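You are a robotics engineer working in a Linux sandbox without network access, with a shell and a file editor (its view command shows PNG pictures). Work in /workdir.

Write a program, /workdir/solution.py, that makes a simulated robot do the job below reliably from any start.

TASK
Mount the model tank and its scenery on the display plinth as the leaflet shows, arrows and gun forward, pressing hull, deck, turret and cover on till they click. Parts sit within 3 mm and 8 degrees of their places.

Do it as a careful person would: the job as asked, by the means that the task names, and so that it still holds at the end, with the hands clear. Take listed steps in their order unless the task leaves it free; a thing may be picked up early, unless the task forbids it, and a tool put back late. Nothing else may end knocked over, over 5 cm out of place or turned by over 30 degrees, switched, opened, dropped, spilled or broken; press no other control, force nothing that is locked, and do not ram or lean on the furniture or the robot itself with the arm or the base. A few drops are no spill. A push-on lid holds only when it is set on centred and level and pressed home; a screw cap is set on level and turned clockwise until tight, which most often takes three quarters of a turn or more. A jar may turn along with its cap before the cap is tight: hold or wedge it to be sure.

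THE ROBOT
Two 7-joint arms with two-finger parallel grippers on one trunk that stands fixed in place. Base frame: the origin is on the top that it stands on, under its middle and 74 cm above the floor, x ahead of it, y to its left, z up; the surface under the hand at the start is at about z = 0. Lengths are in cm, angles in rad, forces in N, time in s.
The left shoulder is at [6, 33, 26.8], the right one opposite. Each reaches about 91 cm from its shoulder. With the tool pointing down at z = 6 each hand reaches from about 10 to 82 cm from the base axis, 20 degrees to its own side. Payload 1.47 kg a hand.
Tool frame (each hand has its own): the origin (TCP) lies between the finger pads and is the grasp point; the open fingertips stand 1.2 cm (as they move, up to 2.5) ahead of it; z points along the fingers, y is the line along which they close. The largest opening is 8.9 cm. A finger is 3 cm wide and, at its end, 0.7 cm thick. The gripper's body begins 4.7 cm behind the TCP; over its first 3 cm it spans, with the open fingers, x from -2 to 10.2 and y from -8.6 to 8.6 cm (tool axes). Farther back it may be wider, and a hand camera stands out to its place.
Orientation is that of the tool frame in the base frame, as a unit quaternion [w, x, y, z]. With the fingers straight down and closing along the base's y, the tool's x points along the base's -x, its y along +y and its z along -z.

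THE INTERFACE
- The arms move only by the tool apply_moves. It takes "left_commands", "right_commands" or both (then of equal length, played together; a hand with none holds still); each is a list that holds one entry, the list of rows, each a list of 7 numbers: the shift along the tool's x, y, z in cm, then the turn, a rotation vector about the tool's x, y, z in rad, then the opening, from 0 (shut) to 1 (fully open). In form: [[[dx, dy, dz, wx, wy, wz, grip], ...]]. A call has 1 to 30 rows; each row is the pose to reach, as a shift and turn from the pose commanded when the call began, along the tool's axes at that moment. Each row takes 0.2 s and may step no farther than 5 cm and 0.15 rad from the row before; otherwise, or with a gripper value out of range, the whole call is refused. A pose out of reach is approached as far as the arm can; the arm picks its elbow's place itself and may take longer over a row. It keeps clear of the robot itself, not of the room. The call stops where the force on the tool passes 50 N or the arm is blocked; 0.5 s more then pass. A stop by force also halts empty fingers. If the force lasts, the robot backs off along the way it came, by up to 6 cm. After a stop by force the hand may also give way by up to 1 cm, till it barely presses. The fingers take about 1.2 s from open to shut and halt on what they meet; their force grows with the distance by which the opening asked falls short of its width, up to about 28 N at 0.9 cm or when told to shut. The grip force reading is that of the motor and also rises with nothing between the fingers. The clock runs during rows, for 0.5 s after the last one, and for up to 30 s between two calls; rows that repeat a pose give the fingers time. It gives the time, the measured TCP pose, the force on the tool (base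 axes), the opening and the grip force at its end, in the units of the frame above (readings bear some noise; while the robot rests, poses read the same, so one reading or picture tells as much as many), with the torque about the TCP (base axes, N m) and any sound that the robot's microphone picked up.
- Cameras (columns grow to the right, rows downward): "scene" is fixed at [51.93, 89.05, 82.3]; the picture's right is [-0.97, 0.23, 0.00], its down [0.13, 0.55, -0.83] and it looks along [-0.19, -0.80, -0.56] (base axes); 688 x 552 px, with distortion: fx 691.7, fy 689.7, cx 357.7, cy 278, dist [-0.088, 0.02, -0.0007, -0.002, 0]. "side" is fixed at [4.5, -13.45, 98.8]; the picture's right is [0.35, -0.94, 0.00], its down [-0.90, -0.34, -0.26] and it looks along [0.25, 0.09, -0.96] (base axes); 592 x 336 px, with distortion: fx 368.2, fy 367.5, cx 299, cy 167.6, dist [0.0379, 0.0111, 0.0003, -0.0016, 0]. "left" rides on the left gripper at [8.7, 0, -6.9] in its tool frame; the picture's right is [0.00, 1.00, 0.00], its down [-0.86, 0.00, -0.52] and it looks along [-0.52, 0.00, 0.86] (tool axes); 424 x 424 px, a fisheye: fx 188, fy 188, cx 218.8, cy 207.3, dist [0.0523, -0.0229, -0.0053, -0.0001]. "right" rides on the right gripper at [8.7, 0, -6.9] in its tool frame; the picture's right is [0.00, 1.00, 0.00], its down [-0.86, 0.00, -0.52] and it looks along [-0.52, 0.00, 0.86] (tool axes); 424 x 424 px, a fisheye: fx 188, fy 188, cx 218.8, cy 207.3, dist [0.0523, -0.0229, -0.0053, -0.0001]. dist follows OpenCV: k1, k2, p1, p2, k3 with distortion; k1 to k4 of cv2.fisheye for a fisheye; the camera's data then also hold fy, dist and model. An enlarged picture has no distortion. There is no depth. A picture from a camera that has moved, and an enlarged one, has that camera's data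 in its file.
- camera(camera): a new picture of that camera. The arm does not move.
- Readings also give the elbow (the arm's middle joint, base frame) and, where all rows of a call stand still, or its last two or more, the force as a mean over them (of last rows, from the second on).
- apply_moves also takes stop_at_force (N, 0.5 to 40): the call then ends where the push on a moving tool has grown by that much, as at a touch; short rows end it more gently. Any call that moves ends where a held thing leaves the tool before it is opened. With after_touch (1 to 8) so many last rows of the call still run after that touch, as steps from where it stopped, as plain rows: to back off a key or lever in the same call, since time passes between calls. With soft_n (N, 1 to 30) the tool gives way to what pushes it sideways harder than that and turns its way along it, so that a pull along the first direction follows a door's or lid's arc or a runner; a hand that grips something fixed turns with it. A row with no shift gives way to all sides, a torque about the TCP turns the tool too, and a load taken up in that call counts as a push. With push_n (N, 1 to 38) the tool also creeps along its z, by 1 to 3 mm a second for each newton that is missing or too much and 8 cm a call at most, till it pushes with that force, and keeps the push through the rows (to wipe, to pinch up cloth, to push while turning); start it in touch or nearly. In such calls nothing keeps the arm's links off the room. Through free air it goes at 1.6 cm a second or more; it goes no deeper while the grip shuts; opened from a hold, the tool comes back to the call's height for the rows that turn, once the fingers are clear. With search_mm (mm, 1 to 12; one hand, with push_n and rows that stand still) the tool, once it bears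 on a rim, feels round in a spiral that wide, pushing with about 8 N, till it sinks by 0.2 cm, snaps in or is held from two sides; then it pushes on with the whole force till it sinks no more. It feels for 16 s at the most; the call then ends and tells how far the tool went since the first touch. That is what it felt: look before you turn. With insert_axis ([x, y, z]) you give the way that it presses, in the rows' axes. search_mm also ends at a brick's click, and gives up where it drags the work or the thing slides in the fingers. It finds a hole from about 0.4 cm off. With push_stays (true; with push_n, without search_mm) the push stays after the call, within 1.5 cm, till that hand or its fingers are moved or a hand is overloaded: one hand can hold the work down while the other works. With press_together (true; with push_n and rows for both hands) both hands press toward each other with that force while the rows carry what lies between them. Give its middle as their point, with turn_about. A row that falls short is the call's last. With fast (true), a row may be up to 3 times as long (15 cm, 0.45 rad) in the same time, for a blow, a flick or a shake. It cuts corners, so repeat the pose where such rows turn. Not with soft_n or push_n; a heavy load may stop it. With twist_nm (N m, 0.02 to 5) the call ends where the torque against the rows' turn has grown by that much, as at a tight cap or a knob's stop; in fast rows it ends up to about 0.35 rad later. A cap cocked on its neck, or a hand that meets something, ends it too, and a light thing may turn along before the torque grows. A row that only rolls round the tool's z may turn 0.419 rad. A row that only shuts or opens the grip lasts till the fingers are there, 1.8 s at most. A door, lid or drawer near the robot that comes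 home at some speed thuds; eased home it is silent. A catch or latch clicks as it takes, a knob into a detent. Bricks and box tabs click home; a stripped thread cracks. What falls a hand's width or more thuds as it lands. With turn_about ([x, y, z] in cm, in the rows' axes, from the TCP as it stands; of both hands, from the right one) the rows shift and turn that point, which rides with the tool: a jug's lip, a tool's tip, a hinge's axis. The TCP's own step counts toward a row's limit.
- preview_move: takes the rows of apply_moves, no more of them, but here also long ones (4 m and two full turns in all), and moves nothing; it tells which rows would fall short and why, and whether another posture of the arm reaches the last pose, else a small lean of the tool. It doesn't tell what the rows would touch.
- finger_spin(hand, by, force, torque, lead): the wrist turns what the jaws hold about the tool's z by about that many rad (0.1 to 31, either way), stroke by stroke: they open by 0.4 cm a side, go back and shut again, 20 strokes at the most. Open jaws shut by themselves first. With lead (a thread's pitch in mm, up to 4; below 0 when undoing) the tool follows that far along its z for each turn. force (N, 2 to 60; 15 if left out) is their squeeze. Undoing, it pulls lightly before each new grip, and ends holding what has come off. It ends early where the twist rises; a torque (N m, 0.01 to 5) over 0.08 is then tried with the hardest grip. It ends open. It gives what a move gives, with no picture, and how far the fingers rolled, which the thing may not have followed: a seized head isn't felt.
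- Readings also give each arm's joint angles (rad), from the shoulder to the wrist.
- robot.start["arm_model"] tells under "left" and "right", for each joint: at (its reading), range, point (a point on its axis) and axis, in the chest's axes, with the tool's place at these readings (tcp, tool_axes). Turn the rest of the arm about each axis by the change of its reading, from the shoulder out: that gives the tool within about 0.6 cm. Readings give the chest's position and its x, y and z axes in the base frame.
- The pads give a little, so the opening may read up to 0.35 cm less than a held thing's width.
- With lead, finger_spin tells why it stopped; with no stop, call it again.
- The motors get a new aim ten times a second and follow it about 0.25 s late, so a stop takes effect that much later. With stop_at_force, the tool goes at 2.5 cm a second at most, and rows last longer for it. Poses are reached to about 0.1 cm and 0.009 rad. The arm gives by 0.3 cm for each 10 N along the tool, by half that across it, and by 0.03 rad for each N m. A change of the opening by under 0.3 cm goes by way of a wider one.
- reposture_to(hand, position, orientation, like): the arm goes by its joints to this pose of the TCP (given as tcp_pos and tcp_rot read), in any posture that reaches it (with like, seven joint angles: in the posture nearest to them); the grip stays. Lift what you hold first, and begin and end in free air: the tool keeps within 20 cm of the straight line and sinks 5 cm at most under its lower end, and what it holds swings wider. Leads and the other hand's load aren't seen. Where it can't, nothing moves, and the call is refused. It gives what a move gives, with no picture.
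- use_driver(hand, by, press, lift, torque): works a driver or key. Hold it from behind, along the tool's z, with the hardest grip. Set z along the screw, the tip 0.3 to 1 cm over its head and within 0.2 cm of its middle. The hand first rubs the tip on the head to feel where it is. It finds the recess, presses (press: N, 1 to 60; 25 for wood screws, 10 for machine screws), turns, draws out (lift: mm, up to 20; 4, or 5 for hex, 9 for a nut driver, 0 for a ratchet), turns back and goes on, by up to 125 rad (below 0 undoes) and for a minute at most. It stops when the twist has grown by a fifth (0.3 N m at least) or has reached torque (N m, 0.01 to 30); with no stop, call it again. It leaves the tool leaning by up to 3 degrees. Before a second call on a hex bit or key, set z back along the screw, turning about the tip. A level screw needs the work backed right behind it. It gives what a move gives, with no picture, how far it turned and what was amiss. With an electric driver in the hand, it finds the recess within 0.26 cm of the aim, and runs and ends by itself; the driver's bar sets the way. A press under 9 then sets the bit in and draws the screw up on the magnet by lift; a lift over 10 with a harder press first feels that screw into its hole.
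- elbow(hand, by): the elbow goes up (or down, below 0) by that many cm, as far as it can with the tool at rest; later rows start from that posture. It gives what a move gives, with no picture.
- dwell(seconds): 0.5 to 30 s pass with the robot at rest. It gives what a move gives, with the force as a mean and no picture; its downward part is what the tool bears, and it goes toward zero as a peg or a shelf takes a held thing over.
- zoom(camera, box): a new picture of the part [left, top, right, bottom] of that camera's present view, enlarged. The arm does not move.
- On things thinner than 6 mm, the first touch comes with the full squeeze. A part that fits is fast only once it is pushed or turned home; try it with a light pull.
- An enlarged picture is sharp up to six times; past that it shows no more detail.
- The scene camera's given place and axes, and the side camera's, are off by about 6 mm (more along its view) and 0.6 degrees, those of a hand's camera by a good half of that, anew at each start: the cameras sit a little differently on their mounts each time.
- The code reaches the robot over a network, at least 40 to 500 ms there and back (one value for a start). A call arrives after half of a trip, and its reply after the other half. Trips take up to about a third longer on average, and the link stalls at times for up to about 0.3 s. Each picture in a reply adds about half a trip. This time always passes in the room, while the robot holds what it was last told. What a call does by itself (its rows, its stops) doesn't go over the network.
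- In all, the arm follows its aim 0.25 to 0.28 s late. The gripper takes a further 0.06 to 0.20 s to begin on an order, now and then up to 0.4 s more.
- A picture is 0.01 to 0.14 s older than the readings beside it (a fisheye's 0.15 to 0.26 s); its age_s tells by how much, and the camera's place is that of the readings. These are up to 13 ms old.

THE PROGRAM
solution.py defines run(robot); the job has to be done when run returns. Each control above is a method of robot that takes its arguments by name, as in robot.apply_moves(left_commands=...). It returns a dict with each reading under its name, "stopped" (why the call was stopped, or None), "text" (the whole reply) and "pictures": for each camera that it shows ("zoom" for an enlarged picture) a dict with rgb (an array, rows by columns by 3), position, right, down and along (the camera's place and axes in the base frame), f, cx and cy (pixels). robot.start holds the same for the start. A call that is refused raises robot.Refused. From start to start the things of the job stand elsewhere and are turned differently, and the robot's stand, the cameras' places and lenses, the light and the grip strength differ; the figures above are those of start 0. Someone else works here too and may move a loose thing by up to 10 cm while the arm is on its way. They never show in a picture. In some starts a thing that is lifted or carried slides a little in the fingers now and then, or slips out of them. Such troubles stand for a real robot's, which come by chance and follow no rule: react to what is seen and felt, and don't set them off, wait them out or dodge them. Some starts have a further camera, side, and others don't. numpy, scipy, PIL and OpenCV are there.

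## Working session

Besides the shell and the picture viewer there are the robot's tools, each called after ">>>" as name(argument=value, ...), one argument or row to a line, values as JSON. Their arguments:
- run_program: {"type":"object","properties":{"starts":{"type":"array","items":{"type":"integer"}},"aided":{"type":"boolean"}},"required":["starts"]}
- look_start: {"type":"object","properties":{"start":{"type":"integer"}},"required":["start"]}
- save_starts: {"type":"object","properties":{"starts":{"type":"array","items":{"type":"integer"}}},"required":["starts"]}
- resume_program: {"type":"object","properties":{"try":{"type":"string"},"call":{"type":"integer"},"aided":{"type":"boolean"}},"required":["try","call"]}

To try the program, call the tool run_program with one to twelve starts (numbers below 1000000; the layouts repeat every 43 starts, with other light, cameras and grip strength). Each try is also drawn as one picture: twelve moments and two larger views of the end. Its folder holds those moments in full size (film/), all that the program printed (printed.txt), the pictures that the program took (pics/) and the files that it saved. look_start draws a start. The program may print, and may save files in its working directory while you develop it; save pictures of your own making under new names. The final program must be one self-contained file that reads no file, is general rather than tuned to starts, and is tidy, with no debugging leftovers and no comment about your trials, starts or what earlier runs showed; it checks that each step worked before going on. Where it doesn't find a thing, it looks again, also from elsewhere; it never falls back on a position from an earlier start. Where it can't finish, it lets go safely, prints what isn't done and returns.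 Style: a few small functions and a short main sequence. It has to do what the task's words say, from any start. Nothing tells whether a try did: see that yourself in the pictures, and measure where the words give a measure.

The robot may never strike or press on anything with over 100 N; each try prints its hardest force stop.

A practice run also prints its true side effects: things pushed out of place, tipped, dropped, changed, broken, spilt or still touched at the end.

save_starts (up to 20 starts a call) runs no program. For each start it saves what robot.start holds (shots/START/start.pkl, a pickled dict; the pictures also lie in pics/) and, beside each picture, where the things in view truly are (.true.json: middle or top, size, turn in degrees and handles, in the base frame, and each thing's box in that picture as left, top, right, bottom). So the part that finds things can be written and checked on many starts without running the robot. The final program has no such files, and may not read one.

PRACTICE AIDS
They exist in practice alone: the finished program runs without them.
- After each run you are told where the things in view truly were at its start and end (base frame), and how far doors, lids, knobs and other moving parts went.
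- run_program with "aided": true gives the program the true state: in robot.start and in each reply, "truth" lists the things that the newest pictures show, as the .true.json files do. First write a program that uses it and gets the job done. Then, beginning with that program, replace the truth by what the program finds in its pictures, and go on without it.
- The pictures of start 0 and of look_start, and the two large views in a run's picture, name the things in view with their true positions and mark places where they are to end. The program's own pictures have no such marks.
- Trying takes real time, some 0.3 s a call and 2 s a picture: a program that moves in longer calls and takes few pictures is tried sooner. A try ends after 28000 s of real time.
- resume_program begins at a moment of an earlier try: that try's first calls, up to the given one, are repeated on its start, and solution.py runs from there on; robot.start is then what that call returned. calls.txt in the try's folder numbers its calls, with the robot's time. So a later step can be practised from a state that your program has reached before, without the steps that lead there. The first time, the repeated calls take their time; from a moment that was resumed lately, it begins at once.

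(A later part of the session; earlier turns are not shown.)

```bash
cd /workdir/dev; cp -r src src_100; cat src_098/*.py > ../solution.py; md5sum ../solution.py; cat src/1_*.py src/2_*.py
```

```text
25f08b1f25a17cdcb50beb16205d4b5e  ../solution.py
"""Mounts the model tank and its scenery on the display plinth.

Parts are found by colour and outline with the hand cameras, gripped across their sides and lowered
into their seats by touch. Lengths are in cm and angles in rad. A frame is a 4 x 4 matrix. A hand's
pose is (x, y, z, yaw, tilt): yaw is the side on which its camera is, and tilt raises the camera.
"""
from contextlib import suppress
from dataclasses import dataclass
from itertools import combinations_with_replacement, islice, product
from math import atan2, cos, pi, sin, sqrt

import cv2
import numpy as np
from numpy.linalg import inv, norm
from scipy.ndimage import gaussian_filter1d, map_coordinates
from scipy.optimize import least_squares
from scipy.spatial.transform import Rotation


class Setback(Exception):
    """A step did not work, but may when it is tried again."""


# ---------------------------------------------------------------- geometry

def frame(x=0.0, y=0.0, z=0.0, yaw=0.0, pitch=0.0, roll=0.0):
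    matrix = np.eye(4)
    matrix[:3, :3] = Rotation.from_euler("ZYX", [yaw, pitch, roll]).as_matrix()
    matrix[:3, 3] = x, y, z
    return matrix


def nudge(change):
    """The frame of a shift and a rotation vector."""
    matrix = np.eye(4)
    matrix[:3, :3] = cv2.Rodrigues(np.array(change[3:], float))[0]
    matrix[:3, 3] = change[:3]
    return matrix


def change_of(matrix):
    return np.r_[matrix[:3, 3], Rotation.from_matrix(matrix[:3, :3]).as_rotvec()]


def moved(matrix, points):
    return np.asarray(points) @ matrix[:3, :3].T + matrix[:3, 3]


def hand_frame(pose):
    return frame(*pose[:4], -pose[4], pi)


def hand_pose(matrix):
    return np.r_[matrix[:3, 3], atan2(matrix[0, 1], -matrix[1, 1]), atan2(matrix[2, 0], -matrix[2, 2])]


def raised(pose, height):
    return pose + np.array([0, 0, height, 0, 0])


def wrap(angle):
    return (angle + pi) % (2 * pi) - pi


def difference(pose, other):
    return np.r_[pose[:3] - other[:3], wrap(pose[3:] - other[3:])]


def mirrored(*points):
    return np.r_[points, np.multiply(points, [1, -1, 1])].astype(float)


def box(length, width, low, high, x=0.0, y=0.0):
    return np.array(list(product((x - length / 2, x + length / 2), (y - width / 2, y + width / 2), (low, high))))


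def lathe(*rings, x=0.0):
    """A round body, given by (radius, height) pairs."""
    return np.array([(x + r * cos(a), r * sin(a), z) for r, z in rings for a in np.arange(20) * pi / 10])


# ---------------------------------------------------------------- the kit

ONE_WAY = [(0, 0), (pi, pi)]
EITHER_WAY = list(product((0, pi), repeat=2))
ANY_WAY = list(product(np.arange(8) * pi / 4, (pi / 2, -pi / 2)))
ON_EDGE = (0, 90), (0, -90)

# Colours are RGB as shares of the table's.
TABLE, RIM, BLACK, SAND = (1, 1, 1), (0.55, 0.55, 0.55), (0.38, 0.37, 0.35), (0.92, 0.76, 0.51)
BRICK, MORTAR, BRASS, YELLOW = (0.59, 0.33, 0.26), (0.9, 0.71, 0.6), (0.86, 0.7, 0.34), (1.3, 1.07, 0.3)
BLUE, FIR, OLIVE, SOOT = (0.29, 0.43, 0.69), (0.21, 0.42, 0.21), (0.33, 0.35, 0.3), (0.25, 0.25, 0.25)
GREEN, GRILLE, LETTERING, GLASS = (0.45, 0.54, 0.39), (0.35, 0.4, 0.31), (0.6, 0.5, 0.28), (0.966, 1.035, 1)


@dataclass(eq=False)
class Part:
    """A part in its own frame: the origin is under its middle, and its front is toward -x."""
    name: str
    pieces: list                # convex point sets that make up its outline
    paints: list                # (point set, colour) pairs that draw it, in this order
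    tint: tuple                 # RGB weights under which it is brighter than its surroundings
    seat: tuple = (0, 0, 0)     # its place in the plinth's frame
    depth: float = 0.0          # how far it sinks into its seat
    width: float = 0.0          # between the fingers
    grip: float = 0.0           # height of the fingertips over its foot
    ways: list = None           # the hand's yaw on the part and over the plinth
    clicks: bool = False
    clear: bool = False
    falls: tuple = ()           # pitch and roll, in degrees, at which it can lie after a fall
    solids: list = None         # the room that it takes up, where that is more than the pieces
    par: float = 0.87           # the likeness at which a find is sure
    pose: np.ndarray = None     # where it was last seen
    likeness: float = 0.0       # how well it matched there
    known: bool = False         # it has been found at some time
    lost: bool = True           # it has to be looked for
    tries: int = 0
    misses: int = 0             # grips that have failed in a row

    def __post_init__(self):
        self.solids = self.solids or self.pieces
        self.points = np.vstack(self.solids)
        self.spots = np.vstack([list(product(*map(np.linspace, s.min(0), s.max(0), (7, 3, 2)))) for s in self.solids])
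        self.radius = norm(self.points[:, :2], axis=1).max()
        self.colour = self.paints[len(self.pieces) - 1][1]

    def was_near(self, pose):
        return self.known and norm(pose[:2, 3] - self.pose[:2, 3]) < 18

    def lying(self, pitch, roll):
        """Its frame when it lies on the table, turned by so many degrees."""
        turn = frame(0, 0, 0, 0, *np.radians([pitch, roll]))
        return frame(*-turn[:2, 2], -moved(turn, self.points)[:, 2].min()) @ turn

    def rests(self):
        """The frames in which it may lie; at first it stands."""
        return [np.eye(4), *(self.lying(*fall) for fall in self.falls * self.known)]

    def on_table(self):
        rests = *self.rests(), *(self.lying(pitch, 0) for pitch in (90, 180, 270))
        return any(np.allclose(self.pose[2], rest[2]) for rest in rests)

    def top(self):
        return moved(self.pose, self.points)[:, 2].max()


def painted(colour, *pieces):
    return [(piece, colour) for piece in pieces]


def arrow(tip, z):
    return painted(YELLOW, mirrored((tip, 0, z), (tip + 1.38, 0.81, z)), box(1.7, 0.68, z, z, x=tip + 2.15))


def make_kit():
    """The plinth, and then the parts in the order of the leaflet."""
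    base, ground = box(20.4, 6.4, 0, 1), box(19.31, 5.32, 1.1, 1.8)
    wall = [box(3.6, 1, 0, 0.4), *(box(3.47 - 0.475 * i, 0.69, 0.4, 1.555 + 0.239 * i) for i in range(4))]
    plate = [box(4.6, 0.8, 0, 0.4), box(4.6, 0.5, 0.4, 1.85)]
    drums = [box(2, 1.6, 0, 0.4), *(lathe((0.429, 0.4), (0.429, 1.72), x=x) for x in (-0.457, 0.457))]
    tree = [lathe((0.8, 0), (0.8, 0.4)), lathe((0.95, 0.7), (0.95, 1.4), (0.72, 2.4), (0.03, 4.2))]
    hull = [box(9.82, 4.1, 1.65, 1.8),
            mirrored((-5, 2, 1.4), (4.85, 2, 1.4), (-5, 2, 0.85), (4.85, 2, 0.85), (-3.7, 2, 0), (3.5, 2, 0))]
    deck = [mirrored((-4.92, 2.03, 0.33), (4.92, 2.03, 0.33), (-3.35, 1.94, 1), (4.84, 1.94, 1)), box(8.7, 2.5, 0, 0.3)]
    octagon = [(-2.34, 0.69), (-1.33, 1.66), (1.12, 1.66), (2.34, 1.245)]
    turret = [mirrored(*[(x, y, z) for x, y in octagon for z in (0.35, 1.2)]), box(5.9, 0.22, 0.8, 1, x=-5.25)]
    sight, rim = box(0.25, 0.25, 1.5, 1.5, -1.15, 0.68), box(19.8, 5.8, 0, 0.15)
    case = box(19.8, 5.8, 0, 5.8)
    bars = [bar * (side, side, 1) for bar in (box(20, 0.4, 0, 0.3, y=2.8), box(0.4, 6, 0, 0.3, x=9.8)) for side in (1, -1)]
    return [
        Part("plinth", [ground], [(base, BLACK), (ground, SAND), *arrow(-1.61, 1.8)], (0.5, 0.5, -1),
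             width=6.4, grip=0.15, solids=[base, ground]),
        Part("wall", wall, [*painted(BRICK, *wall), (box(2.8, 0.6, 2.1, 2.1), MORTAR)], (1, -0.7, -0.7),
             (-7.2, 1.7, 1.3), 0.5, 0.71, 0.75, EITHER_WAY, falls=((0, 95), (0, 180)), par=0.82),
        Part("name plate", plate, [*painted(BRASS, *plate), (box(3.8, 0, 0.85, 1.4), LETTERING)], (0.5, 0.5, -1.2),
             (-6.9, -1.8, 1.3), 0.5, 0.53, 0.75, EITHER_WAY, falls=((0, 96),), par=0.82),
        Part("drums", drums, painted(BLUE, *drums), (-1, -0.3, 1),
             (7.99, -1.33, 1.3), 0.5, 0.83, 0.75, EITHER_WAY, falls=((0, 106), (95, 0), (0, 180))),
        Part("tree", tree, list(zip(tree, (SAND, FIR))), (-0.4, 0.2, -0.6),
             (8.1, 1.3, 1.3), 0.5, 2.0, 0.7, ANY_WAY, falls=((0, 99),)),
        Part("hull", hull, painted(OLIVE, *hull) + arrow(-2.77, 0.63), (-0.4, 0, -0.4),
             (0.85, 0, 1.8), 0.25, 4.09, 0.6, ONE_WAY, clicks=True, falls=ON_EDGE),
        Part("deck", deck, [*painted(GREEN, *deck), (box(2.4, 3, 1, 1, x=3.2), GRILLE)], (-0.5, 1, -0.8),
             (0.85, 0, 3.27), 0.3, 3.96, 0.48, ONE_WAY, clicks=True, falls=ON_EDGE),
        Part("turret", turret, [*painted(GREEN, *turret), (sight, SOOT)], (-0.5, 1, -0.8),
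             (0.63, 0, 3.9), 0.37, 3.43, 0.48, ONE_WAY, clicks=True, falls=ON_EDGE,
             solids=[turret[0], box(5.9, 1.6, 0.35, 1.2, x=-5.25), box(2, 2, 0, 1.5)]),
        Part("cover", [rim], [(case, GLASS), *painted(RIM, *bars)], (-0.3, -0.3, -0.3),
             (0, 0, 1), 0.8, 5.82, 3.0, EITHER_WAY, clicks=True, clear=True,
             falls=((0, 90), (0, 180)), solids=[case], par=0.68),
    ]
```

```bash
cd /workdir/dev; cat src/6_*.py; cat z8.py
```

```text
# ---------------------------------------------------------------- ways to carry a part

TILTS = np.radians([0, 12, -12, 22, -22, 32, -30, 42])


@dataclass(eq=False)
class Carry:
    """One way to take a part somewhere."""
    grip: np.ndarray    # the hand's frame in the part's
    width: float        # zero where the shut fingers drag or push the part
    goal: np.ndarray    # the part's frame at the end
    cost: float

    def opening(self, play=1.6):
        return self.width and self.width + play


def upright(pose):
    return pose[2, 2] > 0.7


def on_side(pose):
    return abs(pose[2, 2]) <= 0.7


def on_end(part, pose):
    return part.clear and abs(pose[2, 0]) > 0.7


def on_edge(part, pose):
    return part.falls is ON_EDGE and abs(pose[2, 1]) > 0.7


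def hover(part, pose, shape):
    """The hand's pose raised clear of the part and of all others."""
    return above(pose, shape, max(CARRY, part.top() + 1.6))


def level_under(part, pose):
    """The level frame under the part; if that lies on its side, x points toward its top."""
    heading = pose[:2, 2] if on_side(pose) else pose[:2, 0]
    return frame(*moved(pose, (0, 0, max(1, part.grip)))[:2], moved(pose, part.points)[:, 2].min(), atan2(*heading[::-1]))


def grasp(height, width, yaw, tilt):
    """The hand's frame over the origin, with the lowest finger corner at that height."""
    return hand_frame((0, 0, height + 1.5 * abs(sin(tilt)) + fingertip(width) * cos(tilt), yaw, tilt))


def seatings(part, plinth):
    """The ways to carry a standing part to its seat."""
    return [Carry(grasp(part.grip, part.width, yaw, tilt), part.width, plinth @ frame(*part.seat, seat_yaw - yaw),
                  6 * abs(tilt)) for (yaw, seat_yaw), tilt in product(part.ways, TILTS)]


def rightings(part, pose):
    """The ways to stand a lying part up: the hand comes in low, grips it and swings over.

    Scenery that is upside down is first laid on its side; a tank part is leant on its end and tips onto its foot.
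    """
    middle = moved(pose, (0, 0, part.grip if part.clicks else 1.2))
    sides, turn = [0], np.arccos(max(pose[2, 2], -0.38))
    if not on_side(pose):
        sides, turn = ([0, pi], turn) if part.clicks else ([pi / 2, -pi / 2], 1.45)
    for side, lean in product(sides, np.radians([64, 56])):
        level = level_under(part, pose) @ frame(yaw=side)
        goal = level @ frame(pitch=-turn) @ inv(level) @ pose
        goal[:3, 3] += level[:3, 3] - level_under(part, goal)[:3, 3]
        hand = hand_frame((*middle, atan2(-level[1, 0], -level[0, 0]), lean))
        width = np.ptp(moved(inv(hand) @ pose, part.points)[:, 1])
        slide = 1.5 - (middle[2] - level[2, 3] - 0.12) / sin(lean)
        if width < 7 and goal[2, 3] < 6:    # not on the tip of the gun
            yield Carry(inv(pose) @ hand @ frame(slide, 0, -fingertip(width)), width, goal, 4.5 - 4 * lean)


def topples(part, pose):
    """The ways to push a tank part off its edge and onto its foot with the shut fingers."""
    level, height = level_under(part, pose), part.width - 1.1
    goal = level @ frame(-4.5) @ inv(level) @ pose
    return [Carry(inv(pose) @ level @ frame(2.5) @ grasp(height, 0, yaw, tilt), 0, goal, 6 * abs(tilt))
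            for yaw, tilt in product((pi / 2, -pi / 2), TILTS)]


def swings(part, pose):
    """The ways to give the cover a quarter turn: from its side or its top onto an end, and from there onto its foot."""
    middle = part.points.mean(0)
    for face, yaw, turn in product(range(1 if on_end(part, pose) else 4), (0, pi), range(8)):
        grip = frame(*middle, roll=face * pi / 2) @ frame(*-middle) @ grasp(part.grip, part.width, yaw, pi / 4)
        if (pose @ grip)[2, 2] < -0.5:
            goal = hand_frame((0, 0, 0, turn * pi / 4, -hand_pose(pose @ grip)[4])) @ inv(grip)
            goal[:3, 3] += *moved(pose - goal, middle)[:2], -moved(goal, part.points)[:, 2].min()
            yield Carry(grip, part.width, goal, 0)


def shifts(part, goals):
    """The ways to carry the part, as it lies, to one of these (cost, frame) pairs."""
    lie = inv(level_under(part, part.pose)) @ part.pose
    height = max(0.12, moved(lie, box(0, part.width, part.grip, 2 * part.grip))[:, 2].min())
    if part.clear:
        height = 16.5 if on_end(part, lie) else 3.6
    elif on_edge(part, lie):
        height = part.width - 1.7
    lifts = [lift for lift in (0.5, 1) if not part.on_table() and height + lift < moved(lie, part.points)[:, 2].max() - 0.6]
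    stances = *product(TILTS, [0]), (0, 0.8), (0, -0.8)
    for yaw, (tilt, aside), lift in product(np.arange(4) * pi / 2, stances, [0, *lifts]):
        crosswise = abs(sin(yaw)) > 0.5
        across = moved(frame(yaw=-yaw) @ lie, part.points)[:, 1]
        if np.ptp(across) < 7:
            width = part.width if upright(lie) and not crosswise else np.ptp(across)
            grip = inv(lie) @ grasp(height + lift, width, yaw, tilt) @ frame(aside, -(across.min() + across.max()) / 2)
            awkward = 6 * abs(tilt) + 2 * abs(aside) + 3 * lift + crosswise * (2 if on_side(lie) else 0.5)
            yield from (Carry(grip, width, goal, cost + awkward) for cost, goal in goals)


def drags(part, goals):
    """The ways to drag the part by its top to one of these (cost, frame) pairs."""
    length = np.ptp(part.solids[0][:, 0])
    for along, yaw, tilt in product((0, -0.33, 0.33), np.arange(8) * pi / 4, np.radians([12, -22, 42])):
        spot = moved(part.pose, (along * length, 0, part.points[:, 2].mean()))[:2]
        grip = inv(part.pose) @ hand_frame((*spot, part.top(), yaw, tilt)) @ frame(1.5 * np.sign(tilt), 0, -fingertip(0))
        for cost, goal in goals:
            way = (inv(part.pose) @ goal)[:3, 3]
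            askew = norm(way[:2]) * (part.ways is ANY_WAY)      # a lying tree follows only along its trunk
            yield Carry(grip, 0, goal, cost + 2 * abs(tilt) + 7 * abs(along) - along * way[0] + askew)


def holds(plinth):
    """The ways to hold the plinth by its long sides."""
    return [Carry(frame(along) @ grasp(plinth.grip, plinth.width, yaw, tilt), plinth.width, plinth.pose, 6 * abs(tilt))
            for along, yaw, tilt in product(range(-8, 9, 4), (0, pi), TILTS)]


def gap(points, solid):
    """How far the points keep from the box round a solid; below zero if they enter it."""
    return np.maximum(solid.min(0) - points, points - solid.max(0)).max(1).min()


from off import *
from multiprocessing import Pool
cv2.setNumThreads(1)
def job(x):
    a,b,name=x; p=KIT[name]; p.known=True; t=b['truth'][TN[name]]; T=true_pose(b,name); vs=[mkview(a),mkview(b)]
    reach=max(2,p.radius/2); out=[]
    for rest in p.rests():
        l,pose=next(matches(vs,p,[frame(*T[:2,3],0,k*pi/36)@rest for k in range(72)],(reach,reach))); out.append(round(float(l),2))
    return name,a['run'],a['start'],a['call'],t['tilt'],t['foot_top_z'][0],out
J=[]
for run in 83,85,86,89,91:
    V=load(run)
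    for a,b in zip(V,V[1:]):
        if 'inspect' in a['stack'] and 'inspect' in b['stack'] and b['call']-a['call']<=3:
            for name in 'hull','deck','turret':
                if TN[name] in b['truth']:
                    c=np.array([true_pose(b,name)[:3,3]])
                    ws=[mkview(v) for v in (a,b)]
                    if all(norm(w.project(c)[0]/w.rgb.shape[1::-1]-.5)<.13 for w in ws): J.append((a,b,name))
R=Pool(8).map(job,J)
for name in 'hull','deck','turret':
    flat=[r for r in R if r[0]==name and (r[4]<3 or r[4]>177) and r[5]<.2]; print(name,len(flat),'least margins',sorted(round(r[6][0]-max(r[6][1:]),2) for r in flat)[:6])
    for r in R:
        if r[0]==name and 60<r[4]<120: print('   ',r)
```

```bash
cd /workdir/dev; cat src/7_*.py
```

```text
# ---------------------------------------------------------------- the job

MOST_TRIES = 14                     # with any one part
LOOKOUTS = (-60, -38, -16, 6, 28)   # y of the camera in the views that cover the table
SPREAD = 64                         # how far apart in y parts of this kit may lie
ASIDE = (-2, 13), (9, 22), (-8, 16)  # y of the camera from a part in the two views that inspect it
SIGHTS = [(2.3, -2, 0, 10), (0.8, -4, 8, 14), (0.8, -4, -8, 14),       # the hand's twist and place in the calibrating views
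          (0, -1, 0, 10), (-0.8, -4, 8, 14), (-2.3, -2, 0, 10)]
SPIRALS = np.linspace(0.05, 0.17, 18), np.linspace(0.12, 0.35, 28)     # radii of the searches for a seat


def lookout(y):
    return np.array([27, np.clip(y, LOOKOUTS[0], LOOKOUTS[-1] + 2) - 8.7, 27, pi / 2, 0])


class Job:
    def __init__(self, robot):
        self.robot = robot
        self.left, self.right = self.arms = [Arm(robot, side) for side in ("left", "right")]
        self.plinth, *self.parts = self.kit = make_kit()
        self.arm = self.left            # the one at work
        self.bare = self.plinth.paints
        self.seats = {}                 # the mounted parts and their frames on the plinth
        self.unsure = False             # the scenery is due for a look, being complete or after a mishap
        self.places = []                # where parts lay at first
        self.searches = 0

    def use(self, arm):
        """Parks the other arm, so that this one has the table to itself."""
        if self.arm is not arm:
            self.arm.park()
            self.arm = arm

    def waiting(self):
        return [part for part in self.parts if part not in self.seats]

    def model(self, without=None):
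        """The paints of the plinth and of what is mounted on it."""
        return self.bare + [(moved(seat, piece), colour) for part, seat in self.seats.items() if part is not without
                            for piece, colour in part.paints]

    def others(self, part):
        """The rest of the kit, with the poses."""
        poses = {other: other.pose for other in self.kit if other is not part and other.pose is not None}
        return poses | {other: self.plinth.pose @ seat for other, seat in self.seats.items() if other is not part}

    def note_mounted(self, part, seat):
        self.seats[part] = seat
        self.plinth.paints = self.model()
        self.unsure = not part.clicks and all(other.clicks for other in self.waiting())
        part.tries = self.left.stalls = self.right.stalls = 0

    # ------------------------------------------------------------ looking

    def look_out(self, y):
        self.use(self.right)
        self.arm.open()
        self.arm.travel(lookout(y))

    def look(self, part, points=None):
        """A new view in which to seek the part."""
        view = self.arm.look(points)
        if part is not self.plinth and not self.plinth.lost:
            for piece, colour in self.model(without=part):
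                fill(view.backdrop, view.project(moved(self.plinth.pose, piece)), colour)
        return view

    def survey(self):
        """Notes where each part seems to be, and then makes sure."""
        for y in LOOKOUTS:
            self.look_out(y)
            view = self.arm.look()
            for part in self.kit:
                likeness, pose = next(sweep(view, part))
                if likeness > part.likeness:
                    part.likeness, part.pose = likeness, pose
        for part in sorted(self.kit, key=lambda part: part.pose[1, 3]):
            if self.among_kit(part.pose):
                part.likeness, part.pose = self.inspect(part, part.pose[:2, 3])
                if part.likeness > part.par:
                    part.known, part.lost = True, False
                    self.places.append(part.pose[:2, 3])

    def among_kit(self, pose):
        return all(abs(pose[1, 3] - y) < SPREAD for _, y in self.places)

    def inspect(self, part, place):
        """The part's likeness and pose near that place, from enlarged views from two sides."""
        radius, reach, views = part.radius + 1.5, max(2, part.radius / 2), []
        for y in sorted(place[1] + np.array(ASIDE[self.searches % 3]), key=lambda y: norm(lookout(y) - self.arm.pose)):
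            self.look_out(y)
            views.append(self.look(part, lathe((radius, 0), (radius, reach)) + (*place, 0)))
        likeness, pose = next(matches(views, part, all_ways(part, place), (reach, reach)))
        if part.known and part.clear:
            better, standing = stood_on_end(views, part, place)
            if better > max(likeness, part.par):
                return better, standing
        tops = {there[2, 3] + solid[:, 2].max() for other, there in self.others(part).items() if other.radius > 4
                for solid in other.solids if gap(moved(inv(there), [(*place, there[2, 3] + 1)]), solid) < part.radius + 1}
        if part.known and tops:
            starts = (likeness, pose), next(matches(views, part, all_ways(part, place, tops, 36), (3, 3)))
            better, perched = settled(views, part, max(starts, key=lambda start: start[0])[1])
            if better > likeness and moved(perched - pose, part.points)[:, 2].mean() > 0.55:
                return better, perched
        if part.known and part.ways is ONE_WAY and upright(pose) and likeness > 0.8 and not shows_top(views, part, pose):
            pose = pose @ part.lying(0, 180)
        return likeness, pose

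    def guesses(self, part):
        """Places where the part may be, beginning near where it was. Each search looks from other lookouts."""
        self.searches += 1
        for y in sorted(np.add(LOOKOUTS, 7 * (self.searches % 3 - 1)), key=lambda y: abs(y - 3 - part.pose[1, 3])):
            self.look_out(y)
            for likeness, pose in islice(sweep(self.look(part), part), 3):
                taken = any(not other.lost and other.likeness > likeness and other is not self.plinth
                            and gap(moved(inv(there), [pose[:3, 3]]), other.points) < 0.1
                            for other, there in self.others(part).items())
                if likeness > 0.55 * part.par and not taken and (self.among_kit(pose) or part.was_near(pose)):
                    yield pose[:2, 3]
        if part.known:
            yield part.pose[:2, 3]

    def find(self, part):
        """Searches the table for the part. Near where it was, a poorer match does if there is no good one."""
        finds = []
        for place in self.guesses(part):
            likeness, pose = self.inspect(part, place)
            merit = likeness / part.par + 0.1 * part.was_near(pose)
            if merit > (0.75 if part.was_near(pose) else 0.93):
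                finds.append((merit, likeness, pose))
            if merit > 1:
                break
        if not finds:
            raise Setback(f"the {part.name} did not turn up in any view")
        _, part.likeness, part.pose = max(finds, key=lambda find: find[0])
        part.known, part.lost = True, False

    def hide_mounted(self, view):
        view.hide([moved(self.plinth.pose @ seat, piece) for part, seat in self.seats.items() for piece in part.pieces])
        return view

    def measure(self, part):
        """Measures the part from where the hand is."""
        if on_end(part, part.pose):     # too near the camera
            return
        view = self.look(part, moved(part.pose, np.vstack(part.pieces)))
        turns = [shifted(part.pose, 0, 0, turn) for turn in np.radians([0] if part.ways is ANY_WAY else range(-8, 9, 2))]
        likeness, pose = next(matches([view], part, turns, (2.5, 2.5)))
        least = min(part.par, part.likeness) - (0.44 if self.arm.load else 0.3)     # a load blocks much of the view
        part.lost = likeness < least or norm(pose[:2, 3] - part.pose[:2, 3]) > 1.8
        if part.lost:
            raise Setback(f"the {part.name} did not show at the expected place")
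        if part.on_table():
            fits = [fit(self.hide_mounted(view), part, start) for start in (pose, part.pose)]
            place, pose = pose[:2, 3], max(fits, key=lambda fitted: support(view, part, fitted))
            if part.radius > 4:     # a shadow can pass for a long part's end, so its colours limit the shift
                pose[:2, 3] = place + (pose[:2, 3] - place) / max(1, norm(pose[:2, 3] - place) / 0.15)
        part.pose = pose

    def in_seat(self, part):
        """Tells whether the part shows in its seat, standing rather than leaning."""
        pose = self.plinth.pose @ self.seats[part]
        view = self.look(part, moved(pose, part.points))
        leans = [pose @ nudge([0, 0, 0.4, 0.7 * cos(turn), 0.7 * sin(turn), 0]) for turn in np.arange(8) * pi / 4]
        standing, leaning = (next(matches([view], part, poses, (0.3, 0.3)))[0] for poses in ([pose], leans))
        return standing > max(0.38, leaning - 0.06)

    def review(self):
        """Looks whether the scenery is still in its seats. What is not has to be mounted again."""
        missing = [part for part in self.seats if not part.clicks]
        for aside in (*ASIDE[0], ASIDE[2][0]):
            if missing:
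                self.look_out(self.plinth.pose[1, 3] + aside)
                self.measure(self.plinth)
                missing = [part for part in missing if not self.in_seat(part)]
        for part in missing:
            part.pose, part.lost = self.plinth.pose @ self.seats.pop(part), True
        self.plinth.paints, self.unsure = self.model(), False

    def calibrate(self):
        """Finds how the arm's camera sits, from views of the plinth from several sides."""
        arm, middle, views = self.arm, self.plinth.pose[:2, 3], []
        arm.open()
        for twist, *place in SIGHTS[::1 if arm.pose[3] > arm.azimuth(arm.pose) else -1]:
            yaw = atan2(*(middle - arm.base)[::-1]) + twist
            sight = arm.easy_near(np.r_[moved(frame(*middle, 0, yaw), place), yaw, 0])
            if arm.reaches(arm.route(arm.pose, sight, arm.shape())):
                arm.travel(sight)
                views.append(self.hide_mounted(arm.look(moved(self.plinth.pose, self.plinth.points))))
        if len(views) < 4:
            arm.stalls += 1
            raise Setback(f"the {arm.side} arm could not look at the plinth from all sides")
        pose = fit_mount(views, self.plinth, self.plinth.pose)
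        if min(support(view, self.plinth, pose) for view in views) < 0.35:
            arm.mount_error[:] = 0
            self.plinth.lost = True
            raise Setback("the views of the plinth do not agree")
        self.plinth.pose, arm.calibrated = pose, True

    # ------------------------------------------------------------ planning

    def crowding(self, part, hand, opening):
        """Grows as the hand at that frame comes near the room or other parts."""
        points = moved(hand, hand_points(opening))
        cost = room_cost(points, max(LEAFLET_FOOT, hand[0, 3] + 3)) + 20 * max(0, 0.6 - moved(hand, BODY)[:, 2].min())
        cost += np.clip(-room_gaps(moved(hand, [MOUNT[:3, 3]]))[0], 0, 2)    # the camera stands out toward the leaflet
        for other, pose in self.others(part).items():
            if norm(pose[:2, 3] - hand[:2, 3]) < 35:
                room = min(gap(moved(inv(pose), points), solid) for solid in other.solids)
                cost += max(0, 1 - room) + 40 * np.clip(-room, 0, 0.25)
        return cost

    def ranked(self, part, pose, carries):
        """The carries of the part from that pose by either arm, as (cost, arm, carry), easiest first."""
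        options = []
        for carry in carries:
            ends = pose @ carry.grip, carry.goal @ carry.grip
            cost = carry.cost + sum(self.crowding(part, end, carry.opening(play)) for end, play in zip(ends, (1.6, 0.8)))
            for arm in self.arms:
                strain = sum(arm.strain(arm.unwound(hand_pose(end))) for end in ends)
                options.append((cost + strain + 0.8 * (arm is self.left) + arm.distrust(ends[0]), arm, carry))
        return sorted(options, key=lambda option: option[0])

    def within_reach(self, part, carry):
        """Tells whether the arm at work gets through the carry from its present posture."""
        arm, empty = self.arm, hand_points(carry.opening())
        pick, place = (arm.unwound(hand_pose(end @ carry.grip)) for end in (part.pose, carry.goal))
        loaded = np.vstack([empty, moved(inv(carry.grip), part.points)])
        across = arm.route(above(pick, loaded), above(place, loaded), loaded) if carry.width else []
        past_pick, past_place = (end + np.r_[0.04 * (arm.base - end[:2]), -0.4, 0, 0] for end in (pick, place))
        return arm.reaches([*arm.route(arm.pose, hover(part, pick, empty), empty), pick, past_pick,
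                            *across, place, past_place])

    def choose(self, part, carries, limit):
        """Puts the arm to work that can do one of the carries most easily, and gives that carry, if any."""
        options = [(arm, carry) for cost, arm, carry in self.ranked(part, part.pose, carries)[:20] if cost < limit]
        for misses, (arm, carry) in enumerate(options[:3] + options):   # the best get another try from an easy posture
            self.use(arm)
            if not on_end(part, part.pose):     # else the arm keeps near, since the part stands tall
                if misses == 3 or arm.tangled:
                    arm.untangle()
                if not arm.calibrated:
                    self.calibrate()
            arm.open(carry.opening())
            if self.within_reach(part, carry):
                return carry
            arm.tried.append(part.pose @ carry.grip)

    def onward(self, part, pose):
        """The carries that take the part on from that pose: to its seat, or first onto its foot."""
        if upright(pose):
            return seatings(part, self.plinth.pose)
        if not part.clear and not on_edge(part, pose):
            return list(rightings(part, pose))
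        carries = list(swings(part, pose)) if part.clear else topples(part, pose)
        for carry in carries:
            carry.cost += 3 * max(0, 3 - self.clearance(part, carry.goal))
            carry.cost += self.prospect(part, carry.goal) if on_end(part, carry.goal) else 0
        return carries

    def prospect(self, part, pose):
        """How hard it will be to take the part on from that pose."""
        options = self.ranked(part, pose, self.onward(part, pose)[::3]) if part.on_table() else [[0]]
        return options[0][0] if options else 30

    def clearance(self, part, pose):
        """How far the part at that pose would keep from everything else."""
        spots = moved(pose, part.spots)
        gaps = [gap(moved(inv(there), spots), solid) for other, there in self.others(part).items() for solid in other.solids]
        return min(*room_gaps(spots, LEAFLET_FOOT + 4), *gaps)

    def handy_places(self, part):
        """Free places among those of the kit from which the part is easy to take on, as (cost, frame)."""
        lie = inv(level_under(part, part.pose)) @ part.pose
        poses = [frame(*(one + other) / 2, 0, turn * pi / 4) @ lie
                 for one, other in combinations_with_replacement(self.places, 2) for turn in range(8)]
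        poses.sort(key=lambda pose: 0.15 * abs(pose[0, 3] - LANE) - min(self.clearance(part, pose), 7))
        options = [(self.prospect(part, pose) + 0.01 * norm(pose - part.pose), pose)
                   for pose in poses[:60] if self.clearance(part, pose) > 1]
        return sorted(options, key=lambda option: option[0])[:8]

    def open_places(self, part):
        """Places near the part, with more room, to which it can slide, as (cost, frame)."""
        options = []
        for turn in np.arange(16) * pi / 8:
            way = [shifted(part.pose, far * cos(turn), far * sin(turn), 0) for far in np.linspace(0, 6, 5)]
            rooms = np.array([self.clearance(part, pose) for pose in way])
            blocked = np.maximum(0, min(rooms[0], 0.5) - rooms).sum()
            outward = norm(way[-1][:2, 3] - np.mean(self.places, axis=0))
            cramped = max(0, 4 - rooms[-1]) + 0.5 * max(0, 12 - room_gaps(moved(way[-1], part.spots))[1:].min())
            options.append((10 * blocked + cramped + 0.3 * min(20, self.prospect(part, way[-1])) + 0.1 * outward, way[-1]))
        return sorted(options, key=lambda option: option[0])[:5]

    # ------------------------------------------------------------ handling

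    def aim(self, part, carry):
        """The hand's pose on the part."""
        return self.arm.pose + difference(hand_pose(part.pose @ carry.grip), self.arm.pose)

    def approach(self, part, carry):
        """Brings the hand down to just over its pose on the part."""
        arm = self.arm
        arm.tried.append(part.pose @ carry.grip)
        arm.travel(hover(part, self.aim(part, carry), arm.shape()))
        self.measure(part)
        arm.move(hover(part, self.aim(part, carry), arm.shape()))
        if arm.move(raised(self.aim(part, carry), 0.5), step=0.5, stop_at_force=4):
            raise Setback(f"the fingers met something on their way down to the {part.name}")

    def pick(self, part, carry):
        arm = self.arm
        part.misses += 1
        self.approach(part, carry)
        if part.on_table():
            self.measure(part)
        arm.move(self.aim(part, carry), step=0.15, stop_at_force=3)
        arm.open(0)
        slack = 0.4 if part.on_table() and upright(part.pose) else 0.6 * carry.width
        if not carry.width - slack < arm.opening < carry.width + min(slack, 1):
            raise Setback(f"the fingers did not close on the {part.name}")
        shift = (inv(arm.at) @ part.pose - inv(carry.grip))[:3, 3]     # the pads centre and square the part
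        arm.ease()
        if arm.clicked() or arm.move(raised(arm.pose, 0.8), step=0.3, stop_at_force=8):
            raise Setback(f"the {part.name} did not come up with the hand")
        if not part.on_table():
            arm.open(0)
            arm.ease()
        arm.load, arm.hold, part.misses = part, frame(shift[0], 0, shift[2]) @ inv(carry.grip), 0
        arm.rise()

    def make_room(self, part):
        """Slides the plinth away if the part lies against it. Tells whether it did."""
        plinth = self.plinth
        lie = inv(plinth.pose) @ part.pose
        middle, half = level_under(part, lie)[:2, 3], plinth.points.max(0)[:2]
        away = np.clip(middle, -half, half) - middle
        carry = away.any() and gap(moved(lie, part.spots), plinth.points) < 1 and self.choose(plinth, holds(plinth), 9)
        if carry:
            self.approach(plinth, carry)
            self.arm.move(self.aim(plinth, carry), step=0.15, stop_at_force=3)
            self.arm.open(plinth.width - 0.5)
            plinth.pose, plinth.lost, part.lost = plinth.pose @ frame(*3 * away / norm(away)), True, True
            self.arm.move(self.aim(plinth, carry), step=0.3, stop_at_force=8)
            self.arm.release()
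        return bool(carry)

    def drag(self, part):
        """Drags the part by its top to where there is more room."""
        goals = self.open_places(part)
        carry = self.choose(part, drags(part, goals), goals[0][0] + 38)
        if not carry:
            self.arm.tangled = True
            raise Setback(f"no arm can take the {part.name} from where it lies")
        arm, way = self.arm, np.r_[(carry.goal - part.pose)[:3, 3], 0, 0]
        self.approach(part, carry)
        if arm.touch(above(raised(arm.pose, -2), arm.shape(), 0.6)) < -0.1:
            raise Setback(f"the fingers missed the {part.name}")
        arm.push(np.linspace(arm.pose, arm.pose + way, 20), 3)
        part.pose, part.lost = carry.goal, True
        arm.rise()

    def topple(self, part, carry):
        self.approach(part, carry)
        part.pose, part.lost = carry.goal, True
        self.arm.move(self.aim(part, carry), step=0.3, stop_at_force=4)
        self.arm.rise()

    def dislodge(self, part):
        """Frees a part that can't be gripped. The two ways take turns, since a leaning part can't be dragged."""
        part.misses = 0
        if not (part.tries % 2 and self.make_room(part)):
            self.drag(part)

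    def put_down(self, goal):
        arm, part = self.arm, self.arm.load
        pose = above(arm.unwound(hand_pose(goal @ inv(arm.hold))), arm.shape(), 0)
        arm.travel(above(pose, arm.shape()))
        if not arm.move(raised(pose, 1), step=0.4, stop_at_force=3):
            arm.touch(pose)
        part.pose, part.lost = goal, not on_end(part, goal)
        arm.release()

    def sink(self, part, home):
        """Feels for the ground beside the pocket, then works the part in. Tells whether it went in."""
        arm, aside = self.arm, home + np.r_[-0.3 * np.sign(part.seat[1]) * self.plinth.pose[:2, 1], 0, 0, 0]
        arm.move(raised(aside, arm.pose[2] - home[2]))
        ground = arm.touch(aside)
        arm.move(raised(aside, ground + 0.25), raised(home, ground + 0.25), step=0.2)
        for radii in (None, *SPIRALS):
            if radii is not None:
                arm.wiggle(home, radii, 2)
            if arm.touch(home) < ground - 0.65 * part.depth:
                return True
        return False

    def press(self, part, home):
        """Presses on the part's top with the fingertips."""
        arm, top = self.arm, raised(home, part.solids[0][:, 2].max() - part.grip)
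        arm.move(raised(top, 1.1), step=1)
        arm.open(part.width - 1.5)
        with suppress(Setback):
            arm.touch(top, 8)
        arm.move(raised(top, 1.1), step=1)
        arm.open(part.width + 2)

    def click(self, part, home):
        """Works the part onto its seat and presses it. Tells whether it clicked, and else grips it again.

        It goes on where the arm falls short, since a part left loose on its seat is hard to see.
        """
        arm, self.arm.load = self.arm, None
        with suppress(Setback):
            arm.touch(raised(home, 0.6))
            arm.open(arm.opening - 0.17)    # a light grip lets it settle
            for radii in (None, *SPIRALS):
                if not arm.clicked() and radii is not None:
                    arm.wiggle(home, radii, 1.5)
                if not arm.clicked():
                    arm.touch(home, 3)
        arm.open(part.width + 0.8)
        if not arm.clicked():
            self.press(part, home)
        if not arm.clicked():
            with suppress(Setback):
                arm.move(raised(home, 0.15), step=0.3, stop_at_force=3)
            arm.open(0)
            arm.ease()
            arm.load = part
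        return arm.clicked()

    def insert(self, part, seat):
        def home():
            return arm.unwound(hand_pose(self.plinth.pose @ seat @ frame(ahead) @ inv(arm.hold)))

        arm = self.arm
        for ahead in 0, 0.3, -0.3:
            sight = above(np.r_[home()[:4], np.clip(home()[4], -0.25, 0.45)], arm.shape())
            arm.travel(sight if sight[4] == home()[4] else arm.easy_near(sight))
            self.measure(self.plinth)
            arm.move(above(home(), arm.shape()))
            if not arm.move(raised(home(), part.depth + 0.9), step=0.4, stop_at_force=3):
                if self.click(part, home()) if part.clicks else self.sink(part, home()):
                    self.note_mounted(part, seat)
                    arm.release()
                    return
            arm.rise()
        raise Setback(f"the {part.name} did not go into its seat")

    def advance(self, part):
        """Takes the part to its seat if it can, and else to where that will be easier."""
        plinth = self.plinth.pose
        direct = part.on_table() and self.choose(part, self.onward(part, part.pose), 25 if on_end(part, part.pose) else 9)
        limit = 8 + part.tries if part.on_table() else 18
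        carry = direct or self.choose(part, shifts(part, self.handy_places(part)), limit)
        if not carry or part.misses > 2:
            self.dislodge(part)
        elif not carry.width:
            self.topple(part, carry)
        elif direct and upright(part.pose):
            self.pick(part, carry)
            self.insert(part, inv(plinth) @ carry.goal)
        else:
            self.pick(part, carry)
            self.put_down(carry.goal)

    def tackle(self, part):
        """Looks for whatever is in doubt, and goes on with the part if it is still the next one."""
        self.left.clicks = self.right.clicks = 0
        if not self.places:
            self.survey()
        for thing in self.plinth, part:
            if thing.lost:
                self.find(thing)
        if self.unsure and part.on_table():
            self.review()
        if part is self.waiting()[0]:
            self.advance(part)

    def recover(self, part):
        """Puts back what the hand holds, unless that has clicked home after all, and gets the hand clear."""
        if part.clicks and self.arm.clicked():
            self.note_mounted(part, frame(*part.seat))
            self.arm.load = None
        part.lost = self.unsure = True
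        if self.arm.load:
            self.arm.rise()
            self.put_down(part.pose)
        else:
            self.arm.release()

    def attempt(self, step, *arguments):
        """Tells whether the step went through. A picture that can't be evaluated counts as a setback too."""
        try:
            step(*arguments)
        except (Setback, self.robot.Refused, ValueError, cv2.error) as setback:
            print(f"Setback: {setback}.")
            return False
        return True

    def work_on(self, part):
        """One try with the part. Tells whether the job can go on."""
        part.tries += 1
        if part.tries > MOST_TRIES:
            return False
        return self.attempt(self.tackle, part) or any(self.attempt(self.recover, part) for _ in range(3))


def run(robot):
    job = Job(robot)
    while job.waiting() and job.work_on(job.waiting()[0]):
        pass
    if job.arm.load:
        job.attempt(job.arm.abandon)
    job.attempt(job.arm.park)
    undone = ", ".join(part.name for part in job.waiting())
    print(f"Not mounted: {undone}." if undone else "All parts are mounted.")
```

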